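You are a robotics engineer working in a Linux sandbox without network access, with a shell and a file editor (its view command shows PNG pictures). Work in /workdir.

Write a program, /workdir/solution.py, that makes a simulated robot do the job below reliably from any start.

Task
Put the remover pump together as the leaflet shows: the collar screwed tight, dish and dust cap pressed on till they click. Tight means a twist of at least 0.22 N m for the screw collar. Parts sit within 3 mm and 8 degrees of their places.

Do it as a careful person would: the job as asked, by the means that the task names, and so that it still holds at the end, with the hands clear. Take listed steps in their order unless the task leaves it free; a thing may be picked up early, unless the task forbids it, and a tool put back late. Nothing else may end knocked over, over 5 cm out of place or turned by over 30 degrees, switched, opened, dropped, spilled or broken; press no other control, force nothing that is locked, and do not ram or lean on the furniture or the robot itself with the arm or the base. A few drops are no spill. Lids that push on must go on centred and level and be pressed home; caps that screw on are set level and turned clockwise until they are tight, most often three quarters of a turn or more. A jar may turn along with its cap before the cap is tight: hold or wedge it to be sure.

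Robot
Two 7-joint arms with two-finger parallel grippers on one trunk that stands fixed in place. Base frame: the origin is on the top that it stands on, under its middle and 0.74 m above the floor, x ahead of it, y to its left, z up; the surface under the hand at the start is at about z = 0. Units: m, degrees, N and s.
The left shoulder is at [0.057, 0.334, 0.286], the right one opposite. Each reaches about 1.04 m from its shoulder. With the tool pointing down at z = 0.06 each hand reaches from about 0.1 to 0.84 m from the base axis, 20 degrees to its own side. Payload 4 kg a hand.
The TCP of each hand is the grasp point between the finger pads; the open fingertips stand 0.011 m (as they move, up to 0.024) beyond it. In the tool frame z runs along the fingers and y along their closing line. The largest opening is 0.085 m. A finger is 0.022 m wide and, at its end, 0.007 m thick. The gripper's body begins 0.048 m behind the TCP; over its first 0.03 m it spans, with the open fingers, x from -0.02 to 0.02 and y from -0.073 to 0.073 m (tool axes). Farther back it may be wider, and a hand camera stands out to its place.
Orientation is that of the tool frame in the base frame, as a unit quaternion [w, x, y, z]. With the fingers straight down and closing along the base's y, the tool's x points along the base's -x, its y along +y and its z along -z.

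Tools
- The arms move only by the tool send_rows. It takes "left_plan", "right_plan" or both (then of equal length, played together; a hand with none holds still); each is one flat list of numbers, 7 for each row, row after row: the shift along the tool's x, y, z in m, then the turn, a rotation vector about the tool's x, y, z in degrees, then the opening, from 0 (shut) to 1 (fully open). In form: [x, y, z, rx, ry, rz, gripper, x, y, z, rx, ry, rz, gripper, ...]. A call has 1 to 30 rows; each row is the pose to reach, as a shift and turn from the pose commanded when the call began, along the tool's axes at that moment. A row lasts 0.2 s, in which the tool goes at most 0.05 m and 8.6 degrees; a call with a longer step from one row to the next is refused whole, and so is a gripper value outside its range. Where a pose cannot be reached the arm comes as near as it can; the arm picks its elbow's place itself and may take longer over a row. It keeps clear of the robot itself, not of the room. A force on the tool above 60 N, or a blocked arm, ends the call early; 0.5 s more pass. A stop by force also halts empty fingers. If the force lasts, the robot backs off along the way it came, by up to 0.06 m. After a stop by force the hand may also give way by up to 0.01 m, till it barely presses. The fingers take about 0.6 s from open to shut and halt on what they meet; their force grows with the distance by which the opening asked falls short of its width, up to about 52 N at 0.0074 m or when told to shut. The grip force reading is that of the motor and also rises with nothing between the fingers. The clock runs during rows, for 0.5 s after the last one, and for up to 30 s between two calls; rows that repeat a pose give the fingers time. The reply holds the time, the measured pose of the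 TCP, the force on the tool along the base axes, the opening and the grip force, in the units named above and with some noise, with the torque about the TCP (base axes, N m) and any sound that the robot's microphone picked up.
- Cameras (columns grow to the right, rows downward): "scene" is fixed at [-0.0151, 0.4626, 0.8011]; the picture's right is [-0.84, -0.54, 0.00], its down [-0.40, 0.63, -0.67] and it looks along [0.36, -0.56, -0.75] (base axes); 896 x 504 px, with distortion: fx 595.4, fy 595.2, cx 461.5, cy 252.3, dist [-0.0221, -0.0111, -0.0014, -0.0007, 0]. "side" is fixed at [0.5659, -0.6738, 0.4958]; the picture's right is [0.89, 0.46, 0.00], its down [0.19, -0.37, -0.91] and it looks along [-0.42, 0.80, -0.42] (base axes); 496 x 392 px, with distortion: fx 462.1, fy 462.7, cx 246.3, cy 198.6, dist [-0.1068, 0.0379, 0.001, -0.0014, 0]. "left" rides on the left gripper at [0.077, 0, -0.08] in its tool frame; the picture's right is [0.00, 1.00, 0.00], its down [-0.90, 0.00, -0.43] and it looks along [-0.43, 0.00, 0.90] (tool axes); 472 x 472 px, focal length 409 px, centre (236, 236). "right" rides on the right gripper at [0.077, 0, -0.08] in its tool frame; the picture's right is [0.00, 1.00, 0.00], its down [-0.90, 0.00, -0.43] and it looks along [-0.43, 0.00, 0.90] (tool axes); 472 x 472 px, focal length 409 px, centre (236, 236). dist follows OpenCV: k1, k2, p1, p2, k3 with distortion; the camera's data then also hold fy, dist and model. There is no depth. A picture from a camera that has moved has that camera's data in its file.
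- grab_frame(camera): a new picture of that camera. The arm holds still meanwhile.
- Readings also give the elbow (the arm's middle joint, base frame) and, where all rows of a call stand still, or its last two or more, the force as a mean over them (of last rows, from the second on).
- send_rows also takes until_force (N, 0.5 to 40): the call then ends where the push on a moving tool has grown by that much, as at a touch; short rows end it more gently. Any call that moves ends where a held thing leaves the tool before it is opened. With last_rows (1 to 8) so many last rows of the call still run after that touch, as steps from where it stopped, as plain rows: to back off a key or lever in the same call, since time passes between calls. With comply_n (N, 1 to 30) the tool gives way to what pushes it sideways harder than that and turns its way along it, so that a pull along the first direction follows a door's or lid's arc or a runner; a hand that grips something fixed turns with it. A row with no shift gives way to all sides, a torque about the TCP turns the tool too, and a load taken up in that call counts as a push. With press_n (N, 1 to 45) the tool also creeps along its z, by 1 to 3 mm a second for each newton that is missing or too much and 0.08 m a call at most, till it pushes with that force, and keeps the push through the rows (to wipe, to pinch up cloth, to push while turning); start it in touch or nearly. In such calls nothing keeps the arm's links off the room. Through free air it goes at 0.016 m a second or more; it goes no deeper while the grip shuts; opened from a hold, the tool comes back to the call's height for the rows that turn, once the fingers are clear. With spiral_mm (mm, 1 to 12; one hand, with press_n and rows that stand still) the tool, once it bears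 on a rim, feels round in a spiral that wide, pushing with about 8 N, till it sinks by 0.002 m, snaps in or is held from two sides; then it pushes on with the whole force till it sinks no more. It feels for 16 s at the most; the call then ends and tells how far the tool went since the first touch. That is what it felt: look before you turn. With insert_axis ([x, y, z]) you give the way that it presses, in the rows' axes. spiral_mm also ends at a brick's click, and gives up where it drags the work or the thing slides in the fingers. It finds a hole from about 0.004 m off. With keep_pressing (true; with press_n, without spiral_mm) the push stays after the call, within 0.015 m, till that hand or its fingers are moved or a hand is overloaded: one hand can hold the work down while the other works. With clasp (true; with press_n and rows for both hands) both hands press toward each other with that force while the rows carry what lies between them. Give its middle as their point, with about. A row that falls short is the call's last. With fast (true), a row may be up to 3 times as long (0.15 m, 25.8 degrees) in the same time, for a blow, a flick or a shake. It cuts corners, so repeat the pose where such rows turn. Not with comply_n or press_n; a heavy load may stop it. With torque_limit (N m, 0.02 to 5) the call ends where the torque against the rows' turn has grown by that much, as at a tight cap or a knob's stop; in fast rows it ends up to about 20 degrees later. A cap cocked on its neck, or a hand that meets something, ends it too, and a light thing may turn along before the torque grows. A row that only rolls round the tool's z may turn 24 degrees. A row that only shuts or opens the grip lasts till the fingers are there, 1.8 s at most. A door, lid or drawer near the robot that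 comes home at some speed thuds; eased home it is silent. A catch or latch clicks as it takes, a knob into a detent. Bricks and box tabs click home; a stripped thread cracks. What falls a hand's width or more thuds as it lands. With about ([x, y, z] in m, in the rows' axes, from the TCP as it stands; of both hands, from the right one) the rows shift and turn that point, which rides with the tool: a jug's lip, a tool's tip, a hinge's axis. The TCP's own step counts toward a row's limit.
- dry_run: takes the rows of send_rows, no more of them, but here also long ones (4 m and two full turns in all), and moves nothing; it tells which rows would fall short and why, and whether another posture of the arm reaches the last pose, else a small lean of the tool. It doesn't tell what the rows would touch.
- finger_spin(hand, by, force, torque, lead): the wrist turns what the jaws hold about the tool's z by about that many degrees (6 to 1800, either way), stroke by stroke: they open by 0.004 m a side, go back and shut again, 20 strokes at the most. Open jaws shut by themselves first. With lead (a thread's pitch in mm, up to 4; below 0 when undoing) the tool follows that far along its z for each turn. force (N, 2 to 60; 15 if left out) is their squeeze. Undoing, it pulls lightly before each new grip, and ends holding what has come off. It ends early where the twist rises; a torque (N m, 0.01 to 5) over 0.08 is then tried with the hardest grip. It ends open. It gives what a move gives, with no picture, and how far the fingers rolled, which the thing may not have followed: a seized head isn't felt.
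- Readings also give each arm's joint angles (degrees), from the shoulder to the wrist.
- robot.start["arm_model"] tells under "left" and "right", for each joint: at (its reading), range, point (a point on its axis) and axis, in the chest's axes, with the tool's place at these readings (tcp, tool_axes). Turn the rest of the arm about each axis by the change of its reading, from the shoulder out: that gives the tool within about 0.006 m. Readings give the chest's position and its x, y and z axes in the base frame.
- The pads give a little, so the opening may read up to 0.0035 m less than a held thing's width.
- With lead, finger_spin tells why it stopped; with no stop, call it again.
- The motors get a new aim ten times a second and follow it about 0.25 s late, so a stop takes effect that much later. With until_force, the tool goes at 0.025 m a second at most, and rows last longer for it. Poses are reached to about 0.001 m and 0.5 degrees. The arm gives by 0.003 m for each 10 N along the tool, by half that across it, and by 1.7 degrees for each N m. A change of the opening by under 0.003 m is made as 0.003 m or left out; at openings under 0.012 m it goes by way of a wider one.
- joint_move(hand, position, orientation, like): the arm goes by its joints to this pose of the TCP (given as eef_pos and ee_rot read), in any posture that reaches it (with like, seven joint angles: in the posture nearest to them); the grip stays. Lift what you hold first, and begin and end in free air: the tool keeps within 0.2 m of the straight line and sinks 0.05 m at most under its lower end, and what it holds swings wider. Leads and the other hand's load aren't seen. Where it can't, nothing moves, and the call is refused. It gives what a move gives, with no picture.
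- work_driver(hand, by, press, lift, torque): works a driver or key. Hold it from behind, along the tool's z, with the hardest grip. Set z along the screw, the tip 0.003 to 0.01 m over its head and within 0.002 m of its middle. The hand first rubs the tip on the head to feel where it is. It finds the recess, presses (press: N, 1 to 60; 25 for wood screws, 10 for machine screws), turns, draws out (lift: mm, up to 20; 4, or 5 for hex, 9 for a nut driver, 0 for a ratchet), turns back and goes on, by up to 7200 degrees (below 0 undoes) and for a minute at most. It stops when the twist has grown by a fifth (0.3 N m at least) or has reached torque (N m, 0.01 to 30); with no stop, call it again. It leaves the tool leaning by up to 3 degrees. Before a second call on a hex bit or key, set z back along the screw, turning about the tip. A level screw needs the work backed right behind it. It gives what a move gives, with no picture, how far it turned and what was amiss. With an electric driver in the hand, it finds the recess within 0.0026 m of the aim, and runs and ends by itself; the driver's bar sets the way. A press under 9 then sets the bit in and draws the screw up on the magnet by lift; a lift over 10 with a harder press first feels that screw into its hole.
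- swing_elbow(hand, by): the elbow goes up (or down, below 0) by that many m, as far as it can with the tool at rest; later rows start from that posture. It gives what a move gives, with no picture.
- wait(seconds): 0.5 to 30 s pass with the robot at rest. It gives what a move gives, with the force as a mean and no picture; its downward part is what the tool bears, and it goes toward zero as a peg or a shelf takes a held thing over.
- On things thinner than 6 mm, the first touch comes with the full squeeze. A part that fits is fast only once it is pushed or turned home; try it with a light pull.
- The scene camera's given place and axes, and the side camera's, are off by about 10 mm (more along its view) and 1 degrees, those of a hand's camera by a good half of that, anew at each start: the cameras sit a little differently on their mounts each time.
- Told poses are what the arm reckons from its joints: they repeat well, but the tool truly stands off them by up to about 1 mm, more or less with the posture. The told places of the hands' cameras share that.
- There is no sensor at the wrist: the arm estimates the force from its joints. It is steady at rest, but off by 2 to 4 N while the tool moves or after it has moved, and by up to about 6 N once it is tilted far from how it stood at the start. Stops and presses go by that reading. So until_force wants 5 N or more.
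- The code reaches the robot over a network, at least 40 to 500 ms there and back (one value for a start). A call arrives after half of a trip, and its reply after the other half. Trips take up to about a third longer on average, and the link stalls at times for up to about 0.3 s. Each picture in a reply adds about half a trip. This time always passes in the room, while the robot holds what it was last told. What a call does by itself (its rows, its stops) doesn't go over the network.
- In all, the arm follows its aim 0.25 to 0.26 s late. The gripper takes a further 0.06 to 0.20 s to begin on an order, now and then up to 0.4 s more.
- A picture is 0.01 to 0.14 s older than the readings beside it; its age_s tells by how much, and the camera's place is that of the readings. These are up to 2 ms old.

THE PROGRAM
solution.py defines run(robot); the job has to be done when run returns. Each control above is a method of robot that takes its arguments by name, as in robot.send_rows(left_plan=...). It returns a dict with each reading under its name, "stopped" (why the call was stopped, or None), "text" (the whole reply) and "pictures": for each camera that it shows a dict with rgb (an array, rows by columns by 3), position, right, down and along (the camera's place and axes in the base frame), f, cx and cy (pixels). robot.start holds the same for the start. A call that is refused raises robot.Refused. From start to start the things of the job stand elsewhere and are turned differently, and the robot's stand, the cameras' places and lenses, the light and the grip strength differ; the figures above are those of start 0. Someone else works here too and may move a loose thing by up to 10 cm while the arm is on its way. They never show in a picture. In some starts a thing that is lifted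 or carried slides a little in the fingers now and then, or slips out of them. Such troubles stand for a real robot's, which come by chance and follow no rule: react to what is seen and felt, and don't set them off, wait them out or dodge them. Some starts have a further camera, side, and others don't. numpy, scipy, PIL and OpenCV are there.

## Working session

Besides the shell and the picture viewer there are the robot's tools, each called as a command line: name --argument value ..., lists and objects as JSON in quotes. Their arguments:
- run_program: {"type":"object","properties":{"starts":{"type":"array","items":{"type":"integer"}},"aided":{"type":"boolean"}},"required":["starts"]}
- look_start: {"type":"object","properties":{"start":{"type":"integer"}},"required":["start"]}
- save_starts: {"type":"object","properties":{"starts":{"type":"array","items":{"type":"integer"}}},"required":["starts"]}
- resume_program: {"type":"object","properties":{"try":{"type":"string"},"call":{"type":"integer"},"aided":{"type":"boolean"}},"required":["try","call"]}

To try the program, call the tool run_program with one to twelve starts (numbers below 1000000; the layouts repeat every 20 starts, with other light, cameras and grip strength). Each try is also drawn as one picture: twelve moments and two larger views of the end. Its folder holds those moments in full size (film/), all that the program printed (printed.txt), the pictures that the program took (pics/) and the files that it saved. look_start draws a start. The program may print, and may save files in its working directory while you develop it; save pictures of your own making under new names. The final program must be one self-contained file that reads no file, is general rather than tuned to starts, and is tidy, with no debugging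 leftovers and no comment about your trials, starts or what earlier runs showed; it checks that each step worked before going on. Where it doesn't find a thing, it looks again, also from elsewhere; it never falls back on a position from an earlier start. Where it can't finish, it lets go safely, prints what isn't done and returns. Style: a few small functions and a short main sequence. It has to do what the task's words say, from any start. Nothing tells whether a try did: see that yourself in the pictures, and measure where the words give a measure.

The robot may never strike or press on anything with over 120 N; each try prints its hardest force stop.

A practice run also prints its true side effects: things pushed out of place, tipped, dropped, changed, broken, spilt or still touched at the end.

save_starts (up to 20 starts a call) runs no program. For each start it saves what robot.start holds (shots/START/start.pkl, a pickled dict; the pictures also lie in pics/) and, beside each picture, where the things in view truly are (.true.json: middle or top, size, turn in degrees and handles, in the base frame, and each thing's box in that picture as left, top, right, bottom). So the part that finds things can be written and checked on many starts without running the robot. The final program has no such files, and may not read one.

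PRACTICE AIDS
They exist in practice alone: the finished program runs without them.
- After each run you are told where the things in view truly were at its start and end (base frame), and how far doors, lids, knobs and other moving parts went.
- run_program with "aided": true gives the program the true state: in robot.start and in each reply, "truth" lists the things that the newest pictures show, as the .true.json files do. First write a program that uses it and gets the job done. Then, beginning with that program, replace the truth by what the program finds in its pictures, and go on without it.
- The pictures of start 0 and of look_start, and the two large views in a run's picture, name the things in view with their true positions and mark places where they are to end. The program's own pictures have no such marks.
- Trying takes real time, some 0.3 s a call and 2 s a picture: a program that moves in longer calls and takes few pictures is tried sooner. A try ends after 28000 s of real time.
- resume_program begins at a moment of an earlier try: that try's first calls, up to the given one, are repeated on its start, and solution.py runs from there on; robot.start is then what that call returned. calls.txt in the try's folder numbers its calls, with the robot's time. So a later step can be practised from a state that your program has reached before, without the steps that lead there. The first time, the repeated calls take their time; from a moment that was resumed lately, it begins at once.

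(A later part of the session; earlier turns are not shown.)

```bash
cd /workdir && cat dev/build.sh && wc -l src/* && cat src/a_geometry.py src/b_shapes.py
```

```text
#!/bin/bash
cd /workdir
if [ "$1" = final ]; then cat src/[a-z]_*.py > solution.py; else cat src/[a-z]_*.py dev/spy.py dev/hook.py $1 > solution.py; fi
python3 -c "compile(open('solution.py').read(),'s','exec')" && wc -l solution.py
   77 src/a_geometry.py
  117 src/b_shapes.py
  149 src/c_fit.py
  112 src/d_search.py
  135 src/e_hand.py
  228 src/f_scene.py
  310 src/g_steps.py
   80 src/z_main.py
 1208 total
"""Puts the remover pump together: seal, barrel, spring, plunger, screw collar, dish and dust cap.

Things are found and measured by fitting models of their edges to the hand cameras' pictures. Each part is taken
from above, handed over first if it lies on its side, lined up with the bottle by sight and lowered by feel.
"""
import contextlib
import itertools
from collections import namedtuple

import cv2
import numpy as np
from scipy.spatial import cKDTree
from scipy.spatial.transform import Rotation

MM = 0.001
X, Y, Z = np.eye(3)


class Mishap(Exception):
    """Something did not go as planned, and the step is worth another try."""


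class Slip(Mishap):
    """A part has left the fingers."""


# ---------------------------------------------------------------- poses (4 x 4 matrices)

def unit(v):
    return np.asarray(v, float) / np.linalg.norm(v, axis=-1, keepdims=True)


def frame(place=(0, 0, 0), axes=np.eye(3)):
    pose = np.eye(4)
    pose[:3, :3], pose[:3, 3] = axes, place
    return pose


def turn(vector):
    """The pose that turns by a rotation vector in degrees."""
    return frame(axes=Rotation.from_rotvec(vector, degrees=True).as_matrix())


def turn_of(pose):
    return Rotation.from_matrix(pose[:3, :3]).as_rotvec(degrees=True)


def inverse(pose):
    return frame(-pose[:3, 3] @ pose[:3, :3], pose[:3, :3].T)


def carry(pose, points):
    return np.asarray(points) @ pose[:3, :3].T + pose[:3, 3]


def angle(a, b):
    return np.degrees(np.arccos(np.clip(unit(a) @ unit(b), -1, 1)))


def swing(a, b):
    """The shortest turn that takes direction a to direction b."""
    normal = np.cross(a, b)
    return turn(angle(a, b) * unit(normal if np.linalg.norm(normal) > 1e-9 else np.cross(a, [.6, .7, .1])))


def is_flat(pose):
    return abs(pose[2, 2]) > .99999


def upright(pose, place):
    """The pose at another place, with its z swung up by the shortest way."""
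    return frame(place) @ swing(pose[:3, 2], Z) @ frame(axes=pose[:3, :3])


def downward(place, yaw=0, tilt=(0, 0, 0)):
    """A tool pose with the fingers pointing down, then turned by a yaw and tilted by a rotation vector."""
    return frame(place) @ turn(tilt) @ turn(Z * yaw) @ turn(Y * 180)


# ---------------------------------------------------------------- shapes

def circle(radius, height, spacing):
    a = np.linspace(0, 2 * np.pi, max(8, int(2 * np.pi * radius / spacing)), endpoint=False)
    return np.c_[radius * np.cos(a), radius * np.sin(a), height + 0 * a]


class Round:
    """A turned thing, given by sections of (radius, height) corners in mm. Its origin is the middle of its foot."""

    def __init__(self, *sections):
        self.sections = [np.array(section, float) for section in sections]
        self.sides = [side for s in self.sections for side in zip(s * MM, np.roll(s, -1, 0) * MM)]
        self.radius, self.height = np.vstack(self.sections).max(0) * MM
        self.solid = np.zeros((560, 120), np.uint8)
        for section in self.sections:
            cv2.fillPoly(self.solid, [np.int32((section + (0, 2)) * 4)], 1)
        self.solid = cv2.erode(self.solid, np.ones((3, 3), np.uint8))
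        self.skin = np.vstack([circle(*place, 4 * MM) for a, b in self.sides if a[0] + b[0] > 0
                               for place in np.linspace(a, b, 2 * int(np.linalg.norm(b - a) / .004) + 3)[1::2]])

    def hides(self, points, eye):
        ray = points + np.cumsum(np.linspace(.5, 3.5, 60))[:, None, None] * MM * unit(eye - points)
        radius = np.minimum(np.hypot(ray[..., 0], ray[..., 1]) * 4000, 119)
        return self.solid[np.int32(np.clip(ray[..., 2] * 4000 + 8, 0, 559) + .5), np.int32(radius + .5)].any(0)

    def edges(self, eye, spacing):
        """Points and tangents of the rims and flanks that are seen from the eye."""
        far, bearing = np.hypot(eye[0], eye[1]) + 1e-9, np.arctan2(eye[1], eye[0])
        points, tangents = [], []
        for (r0, h0), (r1, h1) in self.sides:
            if r0 > 0:
                points.append(circle(r0, h0, spacing))
                tangents.append(unit(np.cross(Z, points[-1])))
            count = int((h1 - h0) / spacing)
            cosine = (r0 + (r1 - r0) / (h1 - h0) * (eye[2] - h0)) / far if count > 0 else 1
            for a in (bearing + np.arccos(cosine), bearing - np.arccos(cosine)) if abs(cosine) < 1 else ():
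                ends = np.array([[r * np.cos(a), r * np.sin(a), h] for r, h in ((r0, h0), (r1, h1))])
                points.append(np.linspace(*ends, 2 * count + 1)[1::2])
                tangents.append(np.tile(unit(ends[1] - ends[0]), (count, 1)))
        points, tangents = np.vstack(points), np.vstack(tangents)
        seen = ~self.hides(points, eye)
        return points[seen], tangents[seen]


class Lines:
    """A thing that is known by some of its edges, given as polylines in mm."""

    def __init__(self, *polylines):
        self.segments = [np.array(pair) * MM for line in polylines for pair in zip(line, line[1:])]

    def hides(self, points, eye):
        return np.zeros(len(points), bool)

    def edges(self, eye, spacing):
        runs = [np.linspace(a, b, 2 * int(np.linalg.norm(b - a) / spacing / 2) + 3)[1::2] for a, b in self.segments]
        return np.vstack(runs), np.vstack([np.tile(unit(b - a), (len(run), 1)) for run, (a, b) in zip(runs, self.segments)])


def oblong(x, y, z, half_x, half_y):
    return [(x + i * half_x, y + j * half_y, z) for i, j in ((1, 1), (1, -1), (-1, -1), (-1, 1), (1, 1))]


def block(low, high, spacing):
    """Points that fill a box, given in mm."""
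    steps = [np.linspace(a, b, int(np.ceil((b - a) / spacing)) + 1) for a, b in zip(low, high)]
    return np.array(list(itertools.product(*steps))) * MM


def gripper_boxes(width):
    """The fingers, their links, the body and the camera as boxes (low and high corner) in the tool frame."""
    tip, pad = fingertip(width) / MM, width / 2 / MM
    finger = [[(-11, pad, tip - 38), (11, pad + 8, tip)], [(-11, pad + 6, tip - 45), (11, pad + 16, tip - 18)],
              [(-14, pad + 6, tip - 60), (14, pad + 31, tip - 34)], [(-20, min(pad, 12), -200), (20, pad + 31, tip - 42)]]
    body = [[(-20, -68, -200), (20, 68, -48)], [(-55, -48, -330), (48, 48, -72)], [(30, -25, -200), (100, 25, -64)]]
    return np.sort(np.vstack([finger, np.array(finger) * (1, -1, 1), body]), axis=1) * MM


def gripper_points(width, steps):
    low, high = gripper_boxes(width).transpose(1, 0, 2)
    shares = np.indices([steps + 1] * 3).reshape(3, 1, -1).T / steps
    return (low + shares * (high - low)).reshape(-1, 3)


def gaps(tool, width, points):
    """How far each of the gripper's boxes stays from the points; below zero where they reach into it."""
    boxes, local = np.float32(gripper_boxes(width))[..., None], np.float32(carry(inverse(tool), points).T).copy()
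    beyond = np.maximum(boxes[:, 0] - local, local - boxes[:, 1])
    return (np.linalg.norm(np.maximum(beyond, 0), axis=1) + np.minimum(beyond.max(1), 0)).min(1, initial=1)


def fingertip(width):
    """How far the fingertips stand beyond the TCP at an opening."""
    return np.sqrt(.057 ** 2 - (width / 2 - .0055) ** 2) - .0326


BOTTLE = Round([(0, 0), (26, 0), (27, 1.3), (27, 55.8), (18.2, 61), (19, 77.8), (12.2, 77.8), (12.2, 81), (10.8, 81),
                (10.8, 58), (0, 58)])
SEAL = Round([(13.6, 0), (18.4, 0), (18.4, 4), (13.6, 4)])
BARREL = Round([(0, 0), (2.4, 0), (2.5, 38.6), (10.3, 46), (10.3, 75), (18, 75), (18, 77.7), (10.3, 77.7), (10.2, 87.2),
                (8.5, 87.2), (7.7, 55), (0, 55)])
SPRING = Round([(5.3, 0), *((6.6, height) for height in np.linspace(0, 28, 9)), (5.3, 28)])
PLUNGER = Round([(0, 0), (7, .5), (7.1, 9.2), (3.9, 9.2), (3.9, 30), (2.8, 32), (0, 32)])
COLLAR = Round([(20, 0), (23.4, 0), (23.5, 20.8), (21.1, 21.1), (20.3, 30.8), (4.4, 30.8), (4.6, 28.5), (20, 28.5)])
DISH = Round([(0, 7), (5.2, 0), (19.5, 0), (19.5, 15), (18.1, 15), (0, 9)])
CAP = Round([(22, 0), (24, 0), (24, 38.2), (22.6, 40), (0, 40), (0, 38), (22, 38)])

# The work board with its holders and the seal's bar, about its middle; the leaflet, about the middle of its lower edge.
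BOARD = Lines(oblong(0, 0, 10, 86, 226), oblong(40, 94.6, 74, 15, 15.2), oblong(40, 174.7, 18, 14, 14))
BOARD_LEVELS = (((0, 0), (90, 230), 10), ((-40, 90), (7, 22), 18))
BOARD_SOLID = np.vstack([block((25, 79, 10), (55, 110, 74), 5), block((26, 161, 10), (54, 189, 18), 5),
                         Lines(oblong(0, 0, 5, 90, 230)).edges(None, 4 * MM)[0]])
LEAFLET = Lines([(65, -210, 113), (0, -210, 0), (0, 210, 0), (65, 210, 113)],
                *([(3, y, 5), (65, y, 113)] for y in (-123, -41, 41, 123)))
LEAFLET_SOLID = carry(turn(Y * 30), block((0, -220, 0), (0, 220, 306), 8))
```

```bash
cd /workdir && cat src/c_fit.py src/d_search.py
```

```text
# ---------------------------------------------------------------- measuring in pictures

# How many pixels away an edge is sought, in each round of a fit.
FAR_OFF = (5, 4, 3, 2, 2, 1.5)
CLOSE_UP = (16, 8, 5, 3, 2, 2, 1.5)


def sample(image, pixels):
    return cv2.remap(image, np.float32(pixels), None, cv2.INTER_LINEAR, borderMode=cv2.BORDER_REPLICATE)


def doubled(directions):
    """Directions with their angle doubled, so that an edge reads the same from both of its sides."""
    x, y = directions[..., 0], directions[..., 1]
    return np.stack([x * x - y * y, 2 * x * y], -1)


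class View:
    """A hand camera's picture. The mount corrects the camera's told pose and is shared by all of its views."""

    def __init__(self, picture, mount, tool, width):
        self.lab = cv2.cvtColor(cv2.GaussianBlur(picture["rgb"].astype(np.float32) / 255, (0, 0), .6), cv2.COLOR_RGB2Lab)
        self.tint = self.lab - np.median(self.lab[self.lab[..., 0] >= np.percentile(self.lab[..., 0], 80)], 0)
        axes = Rotation.from_matrix(np.c_[picture["right"], picture["down"], picture["along"]]).as_matrix()
        self.told, self.mount, self.tool = frame(picture["position"], axes), mount, tool
        self.focal, self.centre = picture["f"], np.array([picture["cx"], picture["cy"]]) - .5
        self.fingers = gripper_boxes(width)[:8] + np.array([[-MM], [MM]]) / 2
        slopes = np.stack(np.gradient(self.lab, axis=(1, 0)), -1)
        energy = cv2.GaussianBlur((slopes ** 2).sum((2, 3)), (0, 0), .8)
        self.grain = cv2.GaussianBlur(doubled(slopes).sum(2), (0, 0), .8) / (energy[..., None] + 5)

    @property
    def pose(self):
        return self.told @ self.mount

    def project(self, points):
        local = carry(inverse(self.pose), points)
        return local[..., :2] / np.maximum(local[..., 2:], MM) * self.focal + self.centre

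    def shows(self, points):
        """Which points are inside the picture and not behind the fingers."""
        eye = carry(inverse(self.tool), self.pose[:3, 3])
        reach = (self.fingers[:, :, None] - eye) / (carry(inverse(self.tool), points) - eye + 1e-9)
        behind = (np.maximum(reach.min(1).max(2), 0) < np.minimum(reach.max(1).min(2), 1)).any(0)
        return (np.abs(self.project(points) - self.centre) < self.centre - 4).all(1) & ~behind

    def outline(self, shape, pose, others=()):
        """A thing's edges that neither it nor the others hide: places, pixels and normals in the picture."""
        eye = self.pose[:3, 3]
        points, tangents = shape.edges(carry(inverse(pose), eye), 2 * MM)
        points, ahead = carry(pose, points), carry(pose, points + tangents * 1e-4)
        seen = self.shows(points)
        for other, where in others:
            seen &= ~other.hides(carry(inverse(where), points), carry(inverse(where), eye))
        seen &= np.abs((unit(points - eye) * unit(ahead - points)).sum(1)) < .8
        pixels = self.project(points[seen])
        along = self.project(ahead[seen]) - pixels + 1e-12
        return points[seen], pixels, unit(along[:, ::-1] * (1, -1))

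    def nearest_edges(self, pixels, normals, reach):
        """How far along each normal the likeliest edge lies (pixels), and its strength from 0 to 1."""
        offsets = np.arange(-reach - 1.5, reach + 1.6, .5)
        grid, side = pixels[:, None] + offsets[:, None] * normals[:, None], normals[:, None, ::-1] * (1, -1)
        colours = sum(sample(self.lab, grid + k * side) for k in (-1, 0, 1)) / 3
        slope = np.linalg.norm(colours[:, 3:] - colours[:, :-3], axis=2)
        before, here, after, offsets = slope[:, :-2], slope[:, 1:-1], slope[:, 2:], offsets[1:-4] + .75
        strength = np.where((here >= before) & (here > after), here ** 2 / (here ** 2 + 16), 0)
        pick = np.arange(len(pixels)), (strength * np.exp(-(offsets / reach) ** 2)).argmax(1)
        fine = .25 * (after - before)[pick] / np.maximum((2 * here - before - after)[pick], 1e-6)
        return offsets[pick[1]] + np.clip(fine, -.25, .25), strength[pick]

    def best_shift(self, pixels, normals, reach):
        """Like nearest_edges, for the one shift in the picture that suits the whole outline best."""
        shifts = np.mgrid[-reach:reach + 1:2, -reach:reach + 1:2].reshape(2, -1).T
        match = (sample(cv2.GaussianBlur(self.grain, (0, 0), 1.2), pixels + shifts[:, None]) * doubled(normals)).sum(2)
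        best = (match.mean(1) * np.exp(-(shifts ** 2).sum(1) / reach ** 2 / 4)).argmax()
        return normals @ shifts[best], np.maximum(match[best], 0)

    def sensitivity(self, points, normals):
        """Pixels along each normal for each metre that its point moves."""
        local = carry(inverse(self.pose), points)
        rate = np.c_[normals, -(normals * local[:, :2]).sum(1) / local[:, 2]] * self.focal / local[:, 2:]
        return rate @ self.pose[:3, :3].T


def nudged(pose, step, pivot):
    """The pose after a small shift and a turn (radians) about a pivot."""
    return frame(pivot + step[:3]) @ turn(np.degrees(step[3:])) @ frame(-pivot) @ pose


def play(sideways, upward, tilt, yaw=1e-3):
    """How far a fit may move a thing, in mm and degrees."""
    return np.r_[np.array([sideways, sideways, upward]) * MM, np.radians([tilt, tilt, yaw])] + 1e-7


def fit(things, views, reaches=FAR_OFF, mount=None):
    """Move things (shape, pose, play), and a camera's mount if given, till their edges meet those that are seen."""
    size = 6 * len(things) + 6
    freedom = np.concatenate([thing[2] for thing in things] + [play(6, 6, 1, 1) if mount is not None else play(0, 0, 0, 0)])
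    placed, moved = [thing[:2] for thing in things], np.zeros(size)
    for reach in reaches:
        rows, misses, weights = [np.zeros((0, size))], [[]], [[]]
        for (k, (shape, pose)), view in itertools.product(enumerate(placed), views):
            points, pixels, normals = view.outline(shape, pose, placed[:k] + placed[k + 1:])
            if len(points) > 5:
                miss, strength = (view.best_shift if reach > 8 else view.nearest_edges)(pixels, normals, reach)
                rate, camera = view.sensitivity(points, normals), view.pose
                row = np.zeros((len(points), size))
                row[:, 6 * k:6 * k + 6] = np.c_[rate, np.cross(points - middle(shape, pose), rate)]
                row[:, -6:] = -np.c_[rate @ camera[:3, :3], np.cross(points - camera[:3, 3], rate) @ camera[:3, :3]]
                rows.append(row), misses.append(miss), weights.append(strength)
        rows, misses, weights, step = np.vstack(rows), np.concatenate(misses), np.concatenate(weights), np.zeros(size)
        for scale in (reach, reach / 2, reach / 3, reach / 4):
            trust = weights / (1 + ((misses - rows @ step) / scale) ** 2) ** 2 / 4
            step = np.linalg.solve(rows.T * trust @ rows + np.diag(freedom ** -2.), rows.T * trust @ misses - moved / freedom ** 2)
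        moved += step
        placed = [(shape, nudged(pose, step[6 * k:6 * k + 6], middle(shape, pose))) for k, (shape, pose) in enumerate(placed)]
        if mount is not None:
            mount[:] = mount @ nudged(np.eye(4), step[-6:], np.zeros(3))
    return [pose for _, pose in placed]


def middle(shape, pose):
    return carry(pose, Z * getattr(shape, "height", 0) / 2)


def matches(shape, pose, views, others=(), read=None):
    """For each point of a thing's outline, how well the picture has an edge there, or else what read makes of it."""
    found = [np.zeros(20)]
    for view in views:
        _, pixels, normals = view.outline(shape, pose, others)
        if len(pixels) and read:
            found.append(sample(np.float32(read(view)), pixels[None])[0])
        elif len(pixels):
            found.append((sample(view.grain, pixels[None])[0] * doubled(normals)).sum(1))
    return np.concatenate(found)


def agreement(shape, pose, views, others=()):
    """How well a thing's edges are borne out by the pictures, from 0 to 1."""
    return matches(shape, pose, views, others).mean()


def evidence(thing, other, views):
    """Above zero where the pictures are explained better by a thing together with another than by the other alone."""
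    own, rest, alone = matches(*thing, views, [other]), matches(*other, views, [thing]), matches(*other, views)
    return ((own - .3).sum() + (rest - .3).sum() - (alone - .3).sum()) / len(own)


# ---------------------------------------------------------------- searching the table

def plain(view):
    return np.ones(view.lab.shape[:2])


def green(view):
    return view.tint[..., 1] < -7


def pink(view):
    return view.tint[..., 1] > 15


def dark(view):
    return view.tint[..., 0] < -1.4 * view.lab[..., 0]


def glinting(view):
    """Where light and dark alternate closely."""
    light, box = view.lab[..., 0], np.ones((5, 5))
    ripple = cv2.morphologyEx(light, cv2.MORPH_CLOSE, box) - cv2.morphologyEx(light, cv2.MORPH_OPEN, box)
    return cv2.GaussianBlur(ripple, (0, 0), 1.5) > .08 * (cv2.GaussianBlur(light, (0, 0), 8) + 20)


def blue(view):
    """Small blue patches."""
    mask = np.uint8(view.tint[..., 2] < -14)
    return mask > cv2.dilate(cv2.erode(mask, np.ones((21, 21))), np.ones((45, 45)))


class Chart:
    """The edges near a colour that several views from above agree on, as maps of the table at each height."""
    CELL, CORNER, SIZE, BORDER = 2 * MM, np.array([.07, -.5]), np.array([270, 500]), 130
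    PLACES = CORNER + np.moveaxis(np.indices(SIZE), 0, -1) * CELL

    def __init__(self, views, colour=plain, blur=1.3):
        self.views, self.levels, self.fields = views, {}, []
        for view in views:
            size = view.lab.shape[1::-1]
            pixels = np.mgrid[2:size[0]:4, 2:size[1]:4].T
            rays = np.dstack([(pixels - view.centre) / view.focal, np.ones(pixels.shape[:2])])
            clear = cv2.resize(np.float32(view.shows(carry(view.pose, rays.reshape(-1, 3)))).reshape(rays.shape[:2]), size)
            near = cv2.dilate(np.float32(colour(view)), np.ones((5, 5)))
            grain = cv2.GaussianBlur(view.grain * near[..., None], (0, 0), blur) * clear[..., None]
            c, s = doubled(unit(view.pose[:2, 0]))
            self.fields.append(np.float32(np.dstack([grain @ [c, s], grain @ [s, -c], clear])))

    def level(self, k):
        """Two maps of edge direction, 4 k mm above the table."""
        if k not in self.levels:
            cells = np.array([[1, 1], [3, 1], [3, 3], [1, 3]]) * self.SIZE / 4
            corners, total = np.c_[self.CORNER + cells * self.CELL, np.full(4, 4 * k * MM)], 0
            for view, field in zip(self.views, self.fields):
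                warp = cv2.getPerspectiveTransform(np.float32(view.project(corners)), np.float32(cells[:, ::-1]))
                total = total + cv2.warpPerspective(field, warp, self.SIZE[::-1].tolist())
            self.levels[k] = [np.pad(total[..., c] / (total[..., 2] + .5), self.BORDER) for c in (0, 1)]
        return self.levels[k]

    def shifted(self, layer, point):
        """What a bordered map holds under a point of a thing, for each place of that thing."""
        i, j = round(point[0] / self.CELL) + self.BORDER, round(point[1] / self.CELL) + self.BORDER
        return layer[i:i + self.SIZE[0], j:j + self.SIZE[1]]

    def relief(self, floor, points):
        """A bordered map of the heights that a thing could rest on."""
        heights, cells = np.float32(floor(self.PLACES)), np.int32((points[:, :2] - self.CORNER) / self.CELL + .5)
        inside = ((cells >= 0) & (cells < self.SIZE)).all(1)
        np.maximum.at(heights, tuple(cells[inside].T), points[inside, 2])
        return np.pad(cv2.erode(cv2.dilate(heights, np.ones((5, 5))), np.ones((7, 7))), self.BORDER)

    def score(self, shape, rest, relief):
        """How well a thing that rests this way matches at each place; zero where it would float or sink in."""
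        points, tangents = shape.edges(carry(inverse(rest), Z * .4), 3 * MM)
        weights, score = -doubled(tangents @ rest[:3, :3].T), np.zeros(self.SIZE, np.float32)
        for point, pair in zip(carry(rest, points), weights / (np.linalg.norm(weights, axis=1).sum() + 5)):
            for layer, weight in zip(self.level(round(point[2] / 4 / MM)), pair):
                cv2.scaleAdd(self.shifted(layer, point), weight, score, score)
        if relief is None:
            return score
        skin = carry(rest, shape.skin)
        low = skin[np.argsort(skin[:, 2])[:len(skin) // 2]]
        lift = np.max([self.shifted(relief, point) - float(point[2]) for point in low[::len(low) // 24]], 0)
        return score * (np.abs(lift) < 4 * MM)

    def candidates(self, shape, rests, relief=None):
        """Poses of a thing at different places, the likeliest first."""
        best, which = np.zeros(self.SIZE, np.float32), np.zeros(self.SIZE, int)
        for k, rest in enumerate(rests):
            score = self.score(shape, rest, relief)
            which[score > best], best = k, np.maximum(best, score)
        peaks = sorted(zip(*np.nonzero((best == cv2.dilate(best, np.ones((7, 7)))) & (best > 0))), key=lambda cell: -best[cell])
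        return (frame([*self.PLACES[cell], 0]) @ rests[which[cell]] for cell in peaks)


def resting(shape, tilt, floors):
    """Poses of a thing about the origin, tilted in all directions, with its lowest point on each floor."""
    lever = shape.height / 2 * np.sin(np.radians(tilt)) + shape.radius * (.2 if 0 < tilt < 180 else 0)
    bearings = np.linspace(0, 360, int(8 * np.sqrt(lever / MM)) + 1, endpoint=False)
    poses = [turn(Z * bearing) @ turn(Y * tilt) @ frame(-Z * shape.height / 2) for bearing in bearings]
    return [frame(Z * (floor - carry(pose, shape.skin)[:, 2].min())) @ pose for pose in poses for floor in floors]


def distinctness(shape, pose, views, others):
    """A thing's agreement, marked down where a pattern runs on to both sides of it."""
    def beside(way):
        return min(agreement(shape, pose @ frame(sign * 1.25 * way), views, others) for sign in (1, -1))
    across = 2 * shape.radius
    pattern = max(0, beside(Y * across), beside(X * across if abs(pose[2, 2]) > .7 else Z * shape.height))
    return agreement(shape, pose, views, others) - pattern / 2
```

```bash
cd /workdir && cat src/e_hand.py src/f_scene.py
```

```text
# ---------------------------------------------------------------- the hands

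FULL_WIDTH = 0.085
REST_JOINTS = [-50, 8, 0, 90, 0, 80, 70]
GIVE = 0.3 * MM       # how far the arm yields along the tool for each newton
SPLAY = 0.06 * MM     # and how far that moves the tool away from its shoulder


class Hand:
    """One arm. Its aim is the pose last commanded; held is the pose of its load in the tool frame."""

    def __init__(self, robot, name):
        self.robot, self.name, self.readings, self.side = robot, name, dict(robot.start), 1 if name == "left" else -1
        self.shoulder, self.rest = np.array([.057, self.side * .334, .286]), downward([.3, self.side * .62, .34], self.side * 160)
        self.aim, self.opening, self.mount = self.pose, FULL_WIDTH, np.eye(4)
        self.load = self.held = self.grip = None
        self.snapped = self.calibrated = self.missed = False

    def reading(self, key):
        return np.array(self.readings[f"{self.name}_{key}"])

    @property
    def pose(self):
        return frame(self.reading("eef_pos"), Rotation.from_quat(np.roll(self.reading("ee_rot"), -1)).as_matrix())

    @property
    def width(self):
        return float(self.reading("grip_width"))

    def look(self):
        return View(self.robot.grab_frame(camera=self.name)["pictures"][self.name], self.mount, self.pose, self.width)

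    def wrist(self, pose):
        """From the shoulder to the wrist."""
        return carry(pose, -.31 * Z) - self.shoulder

    def posture(self, pose):
        """A pose's tilt, its yaw within the wrist's range, and how far that is wound from the middle of the range."""
        tilt, wrist = swing(-Z, pose[:3, 2]), self.wrist(pose)
        centre = np.degrees(np.arctan2(wrist[1], wrist[0])) + self.side * 145
        wound = (turn_of(inverse(tilt) @ pose @ turn(Y * 180))[2] - centre + 180) % 360 - 180
        return turn_of(tilt), centre + wound, wound

    def strain(self, pose):
        """A cost that rises as a pose nears the arm's limits, or is a long turn away."""
        span, (_, yaw, wound) = np.linalg.norm(self.wrist(pose)), self.posture(pose)
        excess = np.array([(.36 - span) / .04, (span - .62) / .025, (abs(wound) - 100) / 14])
        return (np.maximum(excess, 0) ** 2).sum() + abs(yaw - self.posture(self.aim)[1]) / 300

    def path(self, goals, stride, sweep):
        """Poses on straight lines through the goals, turning the way that the wrist allows."""
        marks, poses = [np.hstack([pose[:3, 3], *self.posture(pose)[:2]]) for pose in (self.aim, *goals)], []
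        for start, end in zip(marks, marks[1:]):
            way = end - start
            count = max(np.linalg.norm(way[:3]) / stride, (np.linalg.norm(way[3:6]) + abs(way[6])) / sweep)
            poses += [downward(s[:3], s[6], s[3:6]) for s in np.linspace(start, end, int(np.ceil(count)) + 1)[1:]]
        return poses or [goals[-1]]

    def plan(self, poses):
        """The rows that lead through the poses."""
        rows, last = [], np.zeros(3)
        for step in inverse(self.aim) @ np.array(poses):
            vector = turn_of(step)
            last = vector - 360 * unit(vector) if np.linalg.norm(vector - last) > 200 else vector
            rows += [*step[:3, 3], *last, self.opening / FULL_WIDTH]
        return {self.name + "_plan": [float(number) for number in rows]}

    def reaches(self, *goals):
        return "would fall short" not in self.robot.dry_run(**self.plan(self.path(goals, .2, 40)))["text"]

    def send(self, poses, **options):
        """One call of rows. Tells whether it ran to its end, and keeps the aim in step with the measured pose."""
        self.readings = self.robot.send_rows(**self.plan(poses), **options)
        self.snapped |= "snap" in self.readings["text"] or "click" in self.readings["text"]
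        miss, far = inverse(poses[-1]) @ self.pose, np.linalg.norm((poses[-1] - self.aim)[:3, 3])
        arrived = not self.readings["stopped"] and np.linalg.norm(miss[:3, 3]) < .004 + far / 100 and np.linalg.norm(turn_of(miss)) < 3
        self.aim = poses[-1] @ frame(min(.3 + 2 * far, 1) * miss[:3, 3]) @ turn(.3 * turn_of(miss)) if arrived else self.pose
        return arrived

    def move(self, *goals, stride=.04, **options):
        poses = self.path(goals, stride, 8.2)
        arrived = all(self.send(poses[k:k + 20], **options) for k in range(0, len(poses), 20))
        if self.load and self.width < self.opening + 1.5 * MM:
            self.load.pose = None
            self.load = None
            raise Slip("it slipped out of the fingers")
        return arrived

    def go(self, *goals):
        if not self.move(*goals):
            raise Mishap("the arm was stopped on its way")

    def feel(self, goal):
        """Go slowly till something is touched, and tell whether it was."""
        return not self.move(goal, stride=2.5 * MM, until_force=5)

    def set_jaws(self, opening):
        self.opening = min(max(opening, 0), FULL_WIDTH)
        self.send([self.aim] * 4)

    def roll(self, by, step, **options):
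        """Turn about the tool's z, clockwise seen from above."""
        return self.send([self.aim @ turn(Z * a) for a in np.linspace(0, by, int(abs(by) / step) + 2)[1:]], **options)

    def press(self, force):
        """Build up a push along the tool, drawing in against the arm's splay."""
        inward = -unit(self.wrist(self.aim) * (1, 1, 0)) * SPLAY * max(force - self.reading("force")[2], 0)
        self.send([frame(inward * min(k / 4, 1)) @ self.aim for k in range(1, 10)], press_n=force)

    def ease(self):
        """Take a push off again."""
        way = unit(self.wrist(self.aim) * (1, 1, 0)) * SPLAY + Z * GIVE
        for _ in range(4):
            if self.readings["stopped"] or self.reading("force")[2] < 5:
                break
            self.send([frame(way * self.reading("force")[2] * share) @ self.aim for share in (.5, 1, 1)])
        self.aim = self.pose

    def is_wound_up(self):
        first, second = self.reading("joint angles")[:2]
        return abs(first) > 110 or second < -20

    def unfold(self):
        """Rise and go by the joints to the resting place, in the posture that all else starts from."""
        for height in (.37, .45, .53):
            self.move(frame(Z * max(height - self.aim[2, 3], 0)) @ self.aim)
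            with contextlib.suppress(self.robot.Refused):
                self.readings = self.robot.joint_move(
                    hand=self.name, position=self.rest[:3, 3].tolist(), like=REST_JOINTS,
                    orientation=np.roll(Rotation.from_matrix(self.rest[:3, :3]).as_quat(), 1).tolist())
                self.aim = self.pose
                break
        self.move(self.rest)


# ---------------------------------------------------------------- the scene

# A way to hold a part, in mm and degrees: the pitch of the tool (0 from the top, 90 from the side, 180 from the foot),
# the height of the pads on the part, its width there, how far the fingertips reach past, and the offset from its axis.
Grip = namedtuple("Grip", "pitch height width depth offset", defaults=(5, 0))
Option = namedtuple("Option", "cost hand tool opening grip held", defaults=(None, None))

HEADINGS = [turn(Z * yaw) for yaw in np.arange(-30, 31, 1.5)]
MARGINS = np.array([7, 9, 12, 14] * 2 + [20] * 3) * MM


class Thing:
    """Something that rests at one of some tilts. Its pose is None while unknown; sure is the agreement that proves it."""

    def __init__(self, name, shape, colour=plain, tilts=(0,), sure=.3, solid=None):
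        self.name, self.shape, self.colour, self.tilts, self.sure, self.solid = name, shape, colour, tilts, sure, solid
        self.pose, self.not_at, self.bare = None, [], shape

    def points(self):
        return carry(self.pose, self.shape.skin if self.solid is None else self.solid)

    def freedom(self, pose):
        """How far a fit may move it: what stands flat stays flat."""
        if self.solid is not None:
            return play(6, 0, 0, 2)
        return play(4, .3, 0) if is_flat(pose) else play(4, 2, 6, 6)


class Part(Thing):
    """Heights are those of its foot over the bottle's foot: where it lands, where it is home, and where it is now."""

    def __init__(self, name, shape, colour, tilts, grips, lands, seat, squeeze=4, slack=12, push=0, finish=None, sure=.3):
        super().__init__(name, shape, colour, tilts, sure)
        self.grips, self.push, self.finish = grips, push, finish
        self.lands, self.seat, self.squeeze, self.slack = np.array([lands, seat, squeeze, slack]) * MM
        self.height, self.fast, self.checked, self.handled = None, False, False, False
        self.tries, self.pushes, self.drags, self.failed_grasps = 0, 0, 0, []

    def is_home(self):
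        return self.checked and (self.finish is None or self.fast and self.height < self.seat + 2 * MM)


class Scene:
    """What is known of the table, and how the hands move over it."""

    def __init__(self, robot, parts):
        self.hands, self.parts, self.surveys = (Hand(robot, "left"), Hand(robot, "right")), parts, 0
        self.hand = None
        self.board = Thing("work board", BOARD, solid=BOARD_SOLID)
        self.leaflet = Thing("leaflet", LEAFLET, solid=LEAFLET_SOLID, sure=.25)
        self.bottle = Thing("bottle", BOTTLE, green)

    def floor(self, points):
        """The height of the table, the board or the bar under each point."""
        local, height = (points[..., :2] - self.board.pose[:2, 3]) @ self.board.pose[:2, :2] / MM, 0
        for centre, half, level in BOARD_LEVELS:
            height = np.where((np.abs(local - centre) < half).all(-1), level * MM, height)
        return height

    def dip(self, tool, *widths):
        """How far the fingers would reach into the floor, at any of the openings."""
        points = carry(tool, np.vstack([gripper_points(width, 3) for width in widths]))
        return max((self.floor(points) - points[:, 2]).max(), 0)

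    def things(self):
        """All that stands by itself, the easiest to tell apart first."""
        loose = [part for part in self.parts if part.height is None and all(hand.load is not part for hand in self.hands)]
        return [self.board, self.bottle, self.leaflet, *sorted(loose, key=lambda part: (part.colour in (plain, glinting), -len(part.shape.skin)))]

    def known(self, *but):
        return [thing for thing in self.things() if thing.pose is not None and thing not in but]

    def others(self, but):
        return [(thing.shape, thing.pose) for thing in self.known(but)]

    def obstacles(self, *but):
        return np.vstack([thing.points() for thing in self.known(*but)])

    def stack(self, but=None):
        """The shape of the bottle with the parts that are on it."""
        return Round(*BOTTLE.sections, *(section + (0, part.height / MM) for part in self.parts
                                         if part.height is not None and part is not but for section in part.shape.sections))

    # -- seeing

    def refined(self, thing, pose, views, reaches):
        """A thing's pose fitted to the pictures. One that seems to lean a little is also tried standing flat."""
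        guesses, centre = [pose], middle(thing.shape, pose)
        if pose[2, 2] > .8 and not is_flat(pose):
            guesses.append(upright(pose, [*centre[:2], self.floor(centre)]))
        poses = [fit([(thing.shape, guess, thing.freedom(guess))], views, reaches)[0] for guess in guesses]
        return max(poses, key=lambda found: agreement(thing.shape, found, views, self.others(thing)) + .03 * is_flat(found))

    def measure(self, thing, views, reaches=CLOSE_UP):
        """Refine the pose of a thing that is in view, or forget it if the pictures don't bear it out."""
        if len(matches(thing.shape, thing.pose, views, self.others(thing))) > 45:
            thing.pose = self.refined(thing, thing.pose, views, reaches)
            if agreement(thing.shape, thing.pose, views, self.others(thing)) < thing.sure / (1 if thing in self.things() else 2):
                thing.not_at.append(thing.pose[:3, 3])
                thing.pose = None
        return thing.pose is not None

    def merit(self, thing, pose, views):
        """How likely a loose thing lies like this: by its edges, its colour, the room there and the way to the board."""
        coloured = []
        for view in views:
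            skin = carry(pose, thing.bare.skin[::3])
            seen = view.shows(skin) & ~thing.shape.hides(thing.bare.skin[::3], carry(inverse(pose), view.pose[:3, 3]))
            coloured += list(sample(np.float32(thing.colour(view)), view.project(skin)[None])[0, seen])
        taken = (cKDTree(self.obstacles()).query(carry(pose, thing.shape.skin))[0] < 2.5 * MM).mean()
        outside = np.maximum(np.abs(carry(inverse(self.board.pose), pose[:3, 3])[:2]) - (.2, .32), 0)
        doubts = sum(np.linalg.norm(place - pose[:3, 3]) < .015 for place in thing.not_at)
        odds = min(sum(coloured) / (.8 * len(coloured) + 1), 1) ** 2 * np.clip(1.2 - 2 * taken, 0, 1) * np.exp(-outside.sum() / .2)
        return distinctness(thing.shape, pose, views, self.others(thing)) * odds * .75 ** doubts * (1.06 if is_flat(pose) else 1)

    def guesses(self, thing, chart):
        """The likeliest poses of a thing: on the table in each way that it rests and, once handled, on the bottle."""
        if thing.solid is not None:
            poses = chart.candidates(thing.shape, HEADINGS)
            yield from itertools.islice((pose for pose in poses if thing is self.board or (pose - self.board.pose)[0, 3] > .11), 5)
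            return
        relief, floors = chart.relief(self.floor, self.obstacles()), (0, .01, .018) if thing.shape is SEAL else (0, .01)
        for tilt in thing.tilts:
            yield from itertools.islice(chart.candidates(thing.shape, resting(thing.shape, tilt, floors), relief), 3)
        for tilt in (3, 16) if thing in self.parts and thing.handled and self.bottle.pose is not None else ():
            poses = chart.candidates(thing.shape, resting(thing.shape, tilt, self.bottle.pose[2, 3] + thing.lands + np.array([0, .004])))
            yield from itertools.islice((pose for pose in poses if np.hypot(*(pose - self.bottle.pose)[:2, 3]) < .025), 1)

    def search(self, thing, views):
        """Find a thing anywhere that is not taken up by the others."""
        chart = Chart([view for view in views if view.pose[2, 2] < -.98], thing.colour, 1.3 if thing.solid is None else 3)
        poses = [self.refined(thing, pose, views, FAR_OFF) for pose in self.guesses(thing, chart)]
        merits = [self.merit(thing, pose, views) if thing.solid is None else agreement(thing.shape, pose, views) for pose in poses]
        thing.pose = poses[np.argmax(merits)] if max(merits, default=0) > thing.sure / 2 else None

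    def calibrate(self, hand, views):
        """Correct a camera's mount, so that its views of the board and the bottle agree with each other."""
        board = next(Chart(views[:3], plain, 3).candidates(BOARD, HEADINGS), None)
        bottle = next(Chart(views[:3], green, 3).candidates(BOTTLE, [frame(Z * .01)]), None)
        if board is None or bottle is None:
            raise Mishap("the bottle is not to be seen on the board")
        things, fits = [(BOARD, board, play(10, 0, 0, 3)), (BOTTLE, bottle, play(10, 0, 0))], []
        for depth in (-14, -7, 0, 7):
            hand.mount[:] = frame(Z * depth * MM)
            poses = fit(things, views, (30, 14, 6, 4, 3, 2, 2, 1.5), hand.mount)
            fits.append((agreement(BOARD, poses[0], views) + agreement(BOTTLE, poses[1], views), hand.mount.copy(), *poses))
        total, hand.mount[:], self.board.pose, self.bottle.pose = max(fits, key=lambda found: found[0])
        hand.calibrated = total > .8
        if not hand.calibrated:
            raise Mishap("the pictures of the board and the bottle do not agree")

    def overhead(self, hand, spots):
        """Pictures straight down, from spots given for the left hand."""
        self.use(hand)
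        views = []
        for x, y in spots:
            self.travel(hand, downward([x, hand.side * y, .265], hand.side * 90, X * hand.side * -25.5))
            if hand.load is None and hand.opening < FULL_WIDTH:
                hand.set_jaws(FULL_WIDTH)
            views.append(hand.look())
        return views

    def survey(self):
        """Look the table over with both hands, each time from other spots, and bring all poses up to date."""
        shift, seen = np.array([(0, 0), (-.04, -.05), (.06, -.03), (0, .05)][self.surveys % 4]), {}
        fresh = [hand for hand in self.hands if not hand.calibrated]
        self.surveys += 1
        for hand in self.hands:
            seen[hand] = self.overhead(hand, np.array([(.31, .37), (.34, .24), (.30, .11)]) + shift)
            if hand in fresh:
                for x, yaw in ((.27, 0), (.34, 180)):
                    hand.go(downward([x, hand.side * .05, .2], hand.side * yaw))
                    seen[hand].append(hand.look())
                self.calibrate(hand, seen[hand])
        self.update(sum(seen.values(), []))
        for hand in fresh:
            fit([(thing.shape, thing.pose, thing.freedom(thing.pose)) for thing in self.known()], seen[hand], mount=hand.mount)

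    def update(self, views):
        for thing in self.known():
            self.measure(thing, views, FAR_OFF)
        for thing in self.things():
            if thing.pose is None:
                self.search(thing, views)
            if self.board.pose is None:
                raise Mishap("the work board is not to be seen")

    # -- moving

    def route(self, hand, goal):
        """The way to a goal, with the fingers and their load passing over everything."""
        hang = np.linalg.norm(carry(hand.held, hand.load.shape.skin), axis=1).max() if hand.load else 0
        height = max(.16, self.bottle.shape.height + .03 + max(hang, .025))
        return [frame(Z * max(height - pose[2, 3], 0)) @ pose for pose in (hand.aim, goal)] + [goal]

    def travel(self, hand, goal):
        hand.go(*self.route(hand, goal))

    def park(self, hand):
        if not hand.move(*self.route(hand, hand.rest)) or np.abs(hand.reading("joint angles") - REST_JOINTS).max() > 55:
            hand.unfold()

    def use(self, hand):
        """Give the table to one hand, or to none."""
        if self.hand not in (None, hand):
            self.park(self.hand)
        self.hand = hand

    def limber_up(self):
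        if self.hand.is_wound_up():
            self.park(self.hand)

    def best(self, options, obstacles, back):
        """The option with the most room and the least strain that its arm can reach, coming in along the tool."""
        def cost(option):
            hand, tool = option.hand, option.tool
            near = obstacles[np.linalg.norm(obstacles - carry(tool, -.08 * Z), axis=1) < .17]
            crowding = (np.maximum(3 - 3 * gaps(tool, option.opening, near) / MARGINS, 0) ** 3).sum()
            return option.cost + crowding + hand.strain(tool) + hand.strain(tool @ frame(-Z * back)) / 2
        ranked = sorted(options, key=cost)
        for option in ranked[:40:3]:
            if not any(hand.load for hand in self.hands):
                self.use(option.hand)
            if option.hand.reaches(*self.route(option.hand, option.tool @ frame(-Z * back)), option.tool):
                return option
        raise Mishap("no hand can reach there")
```

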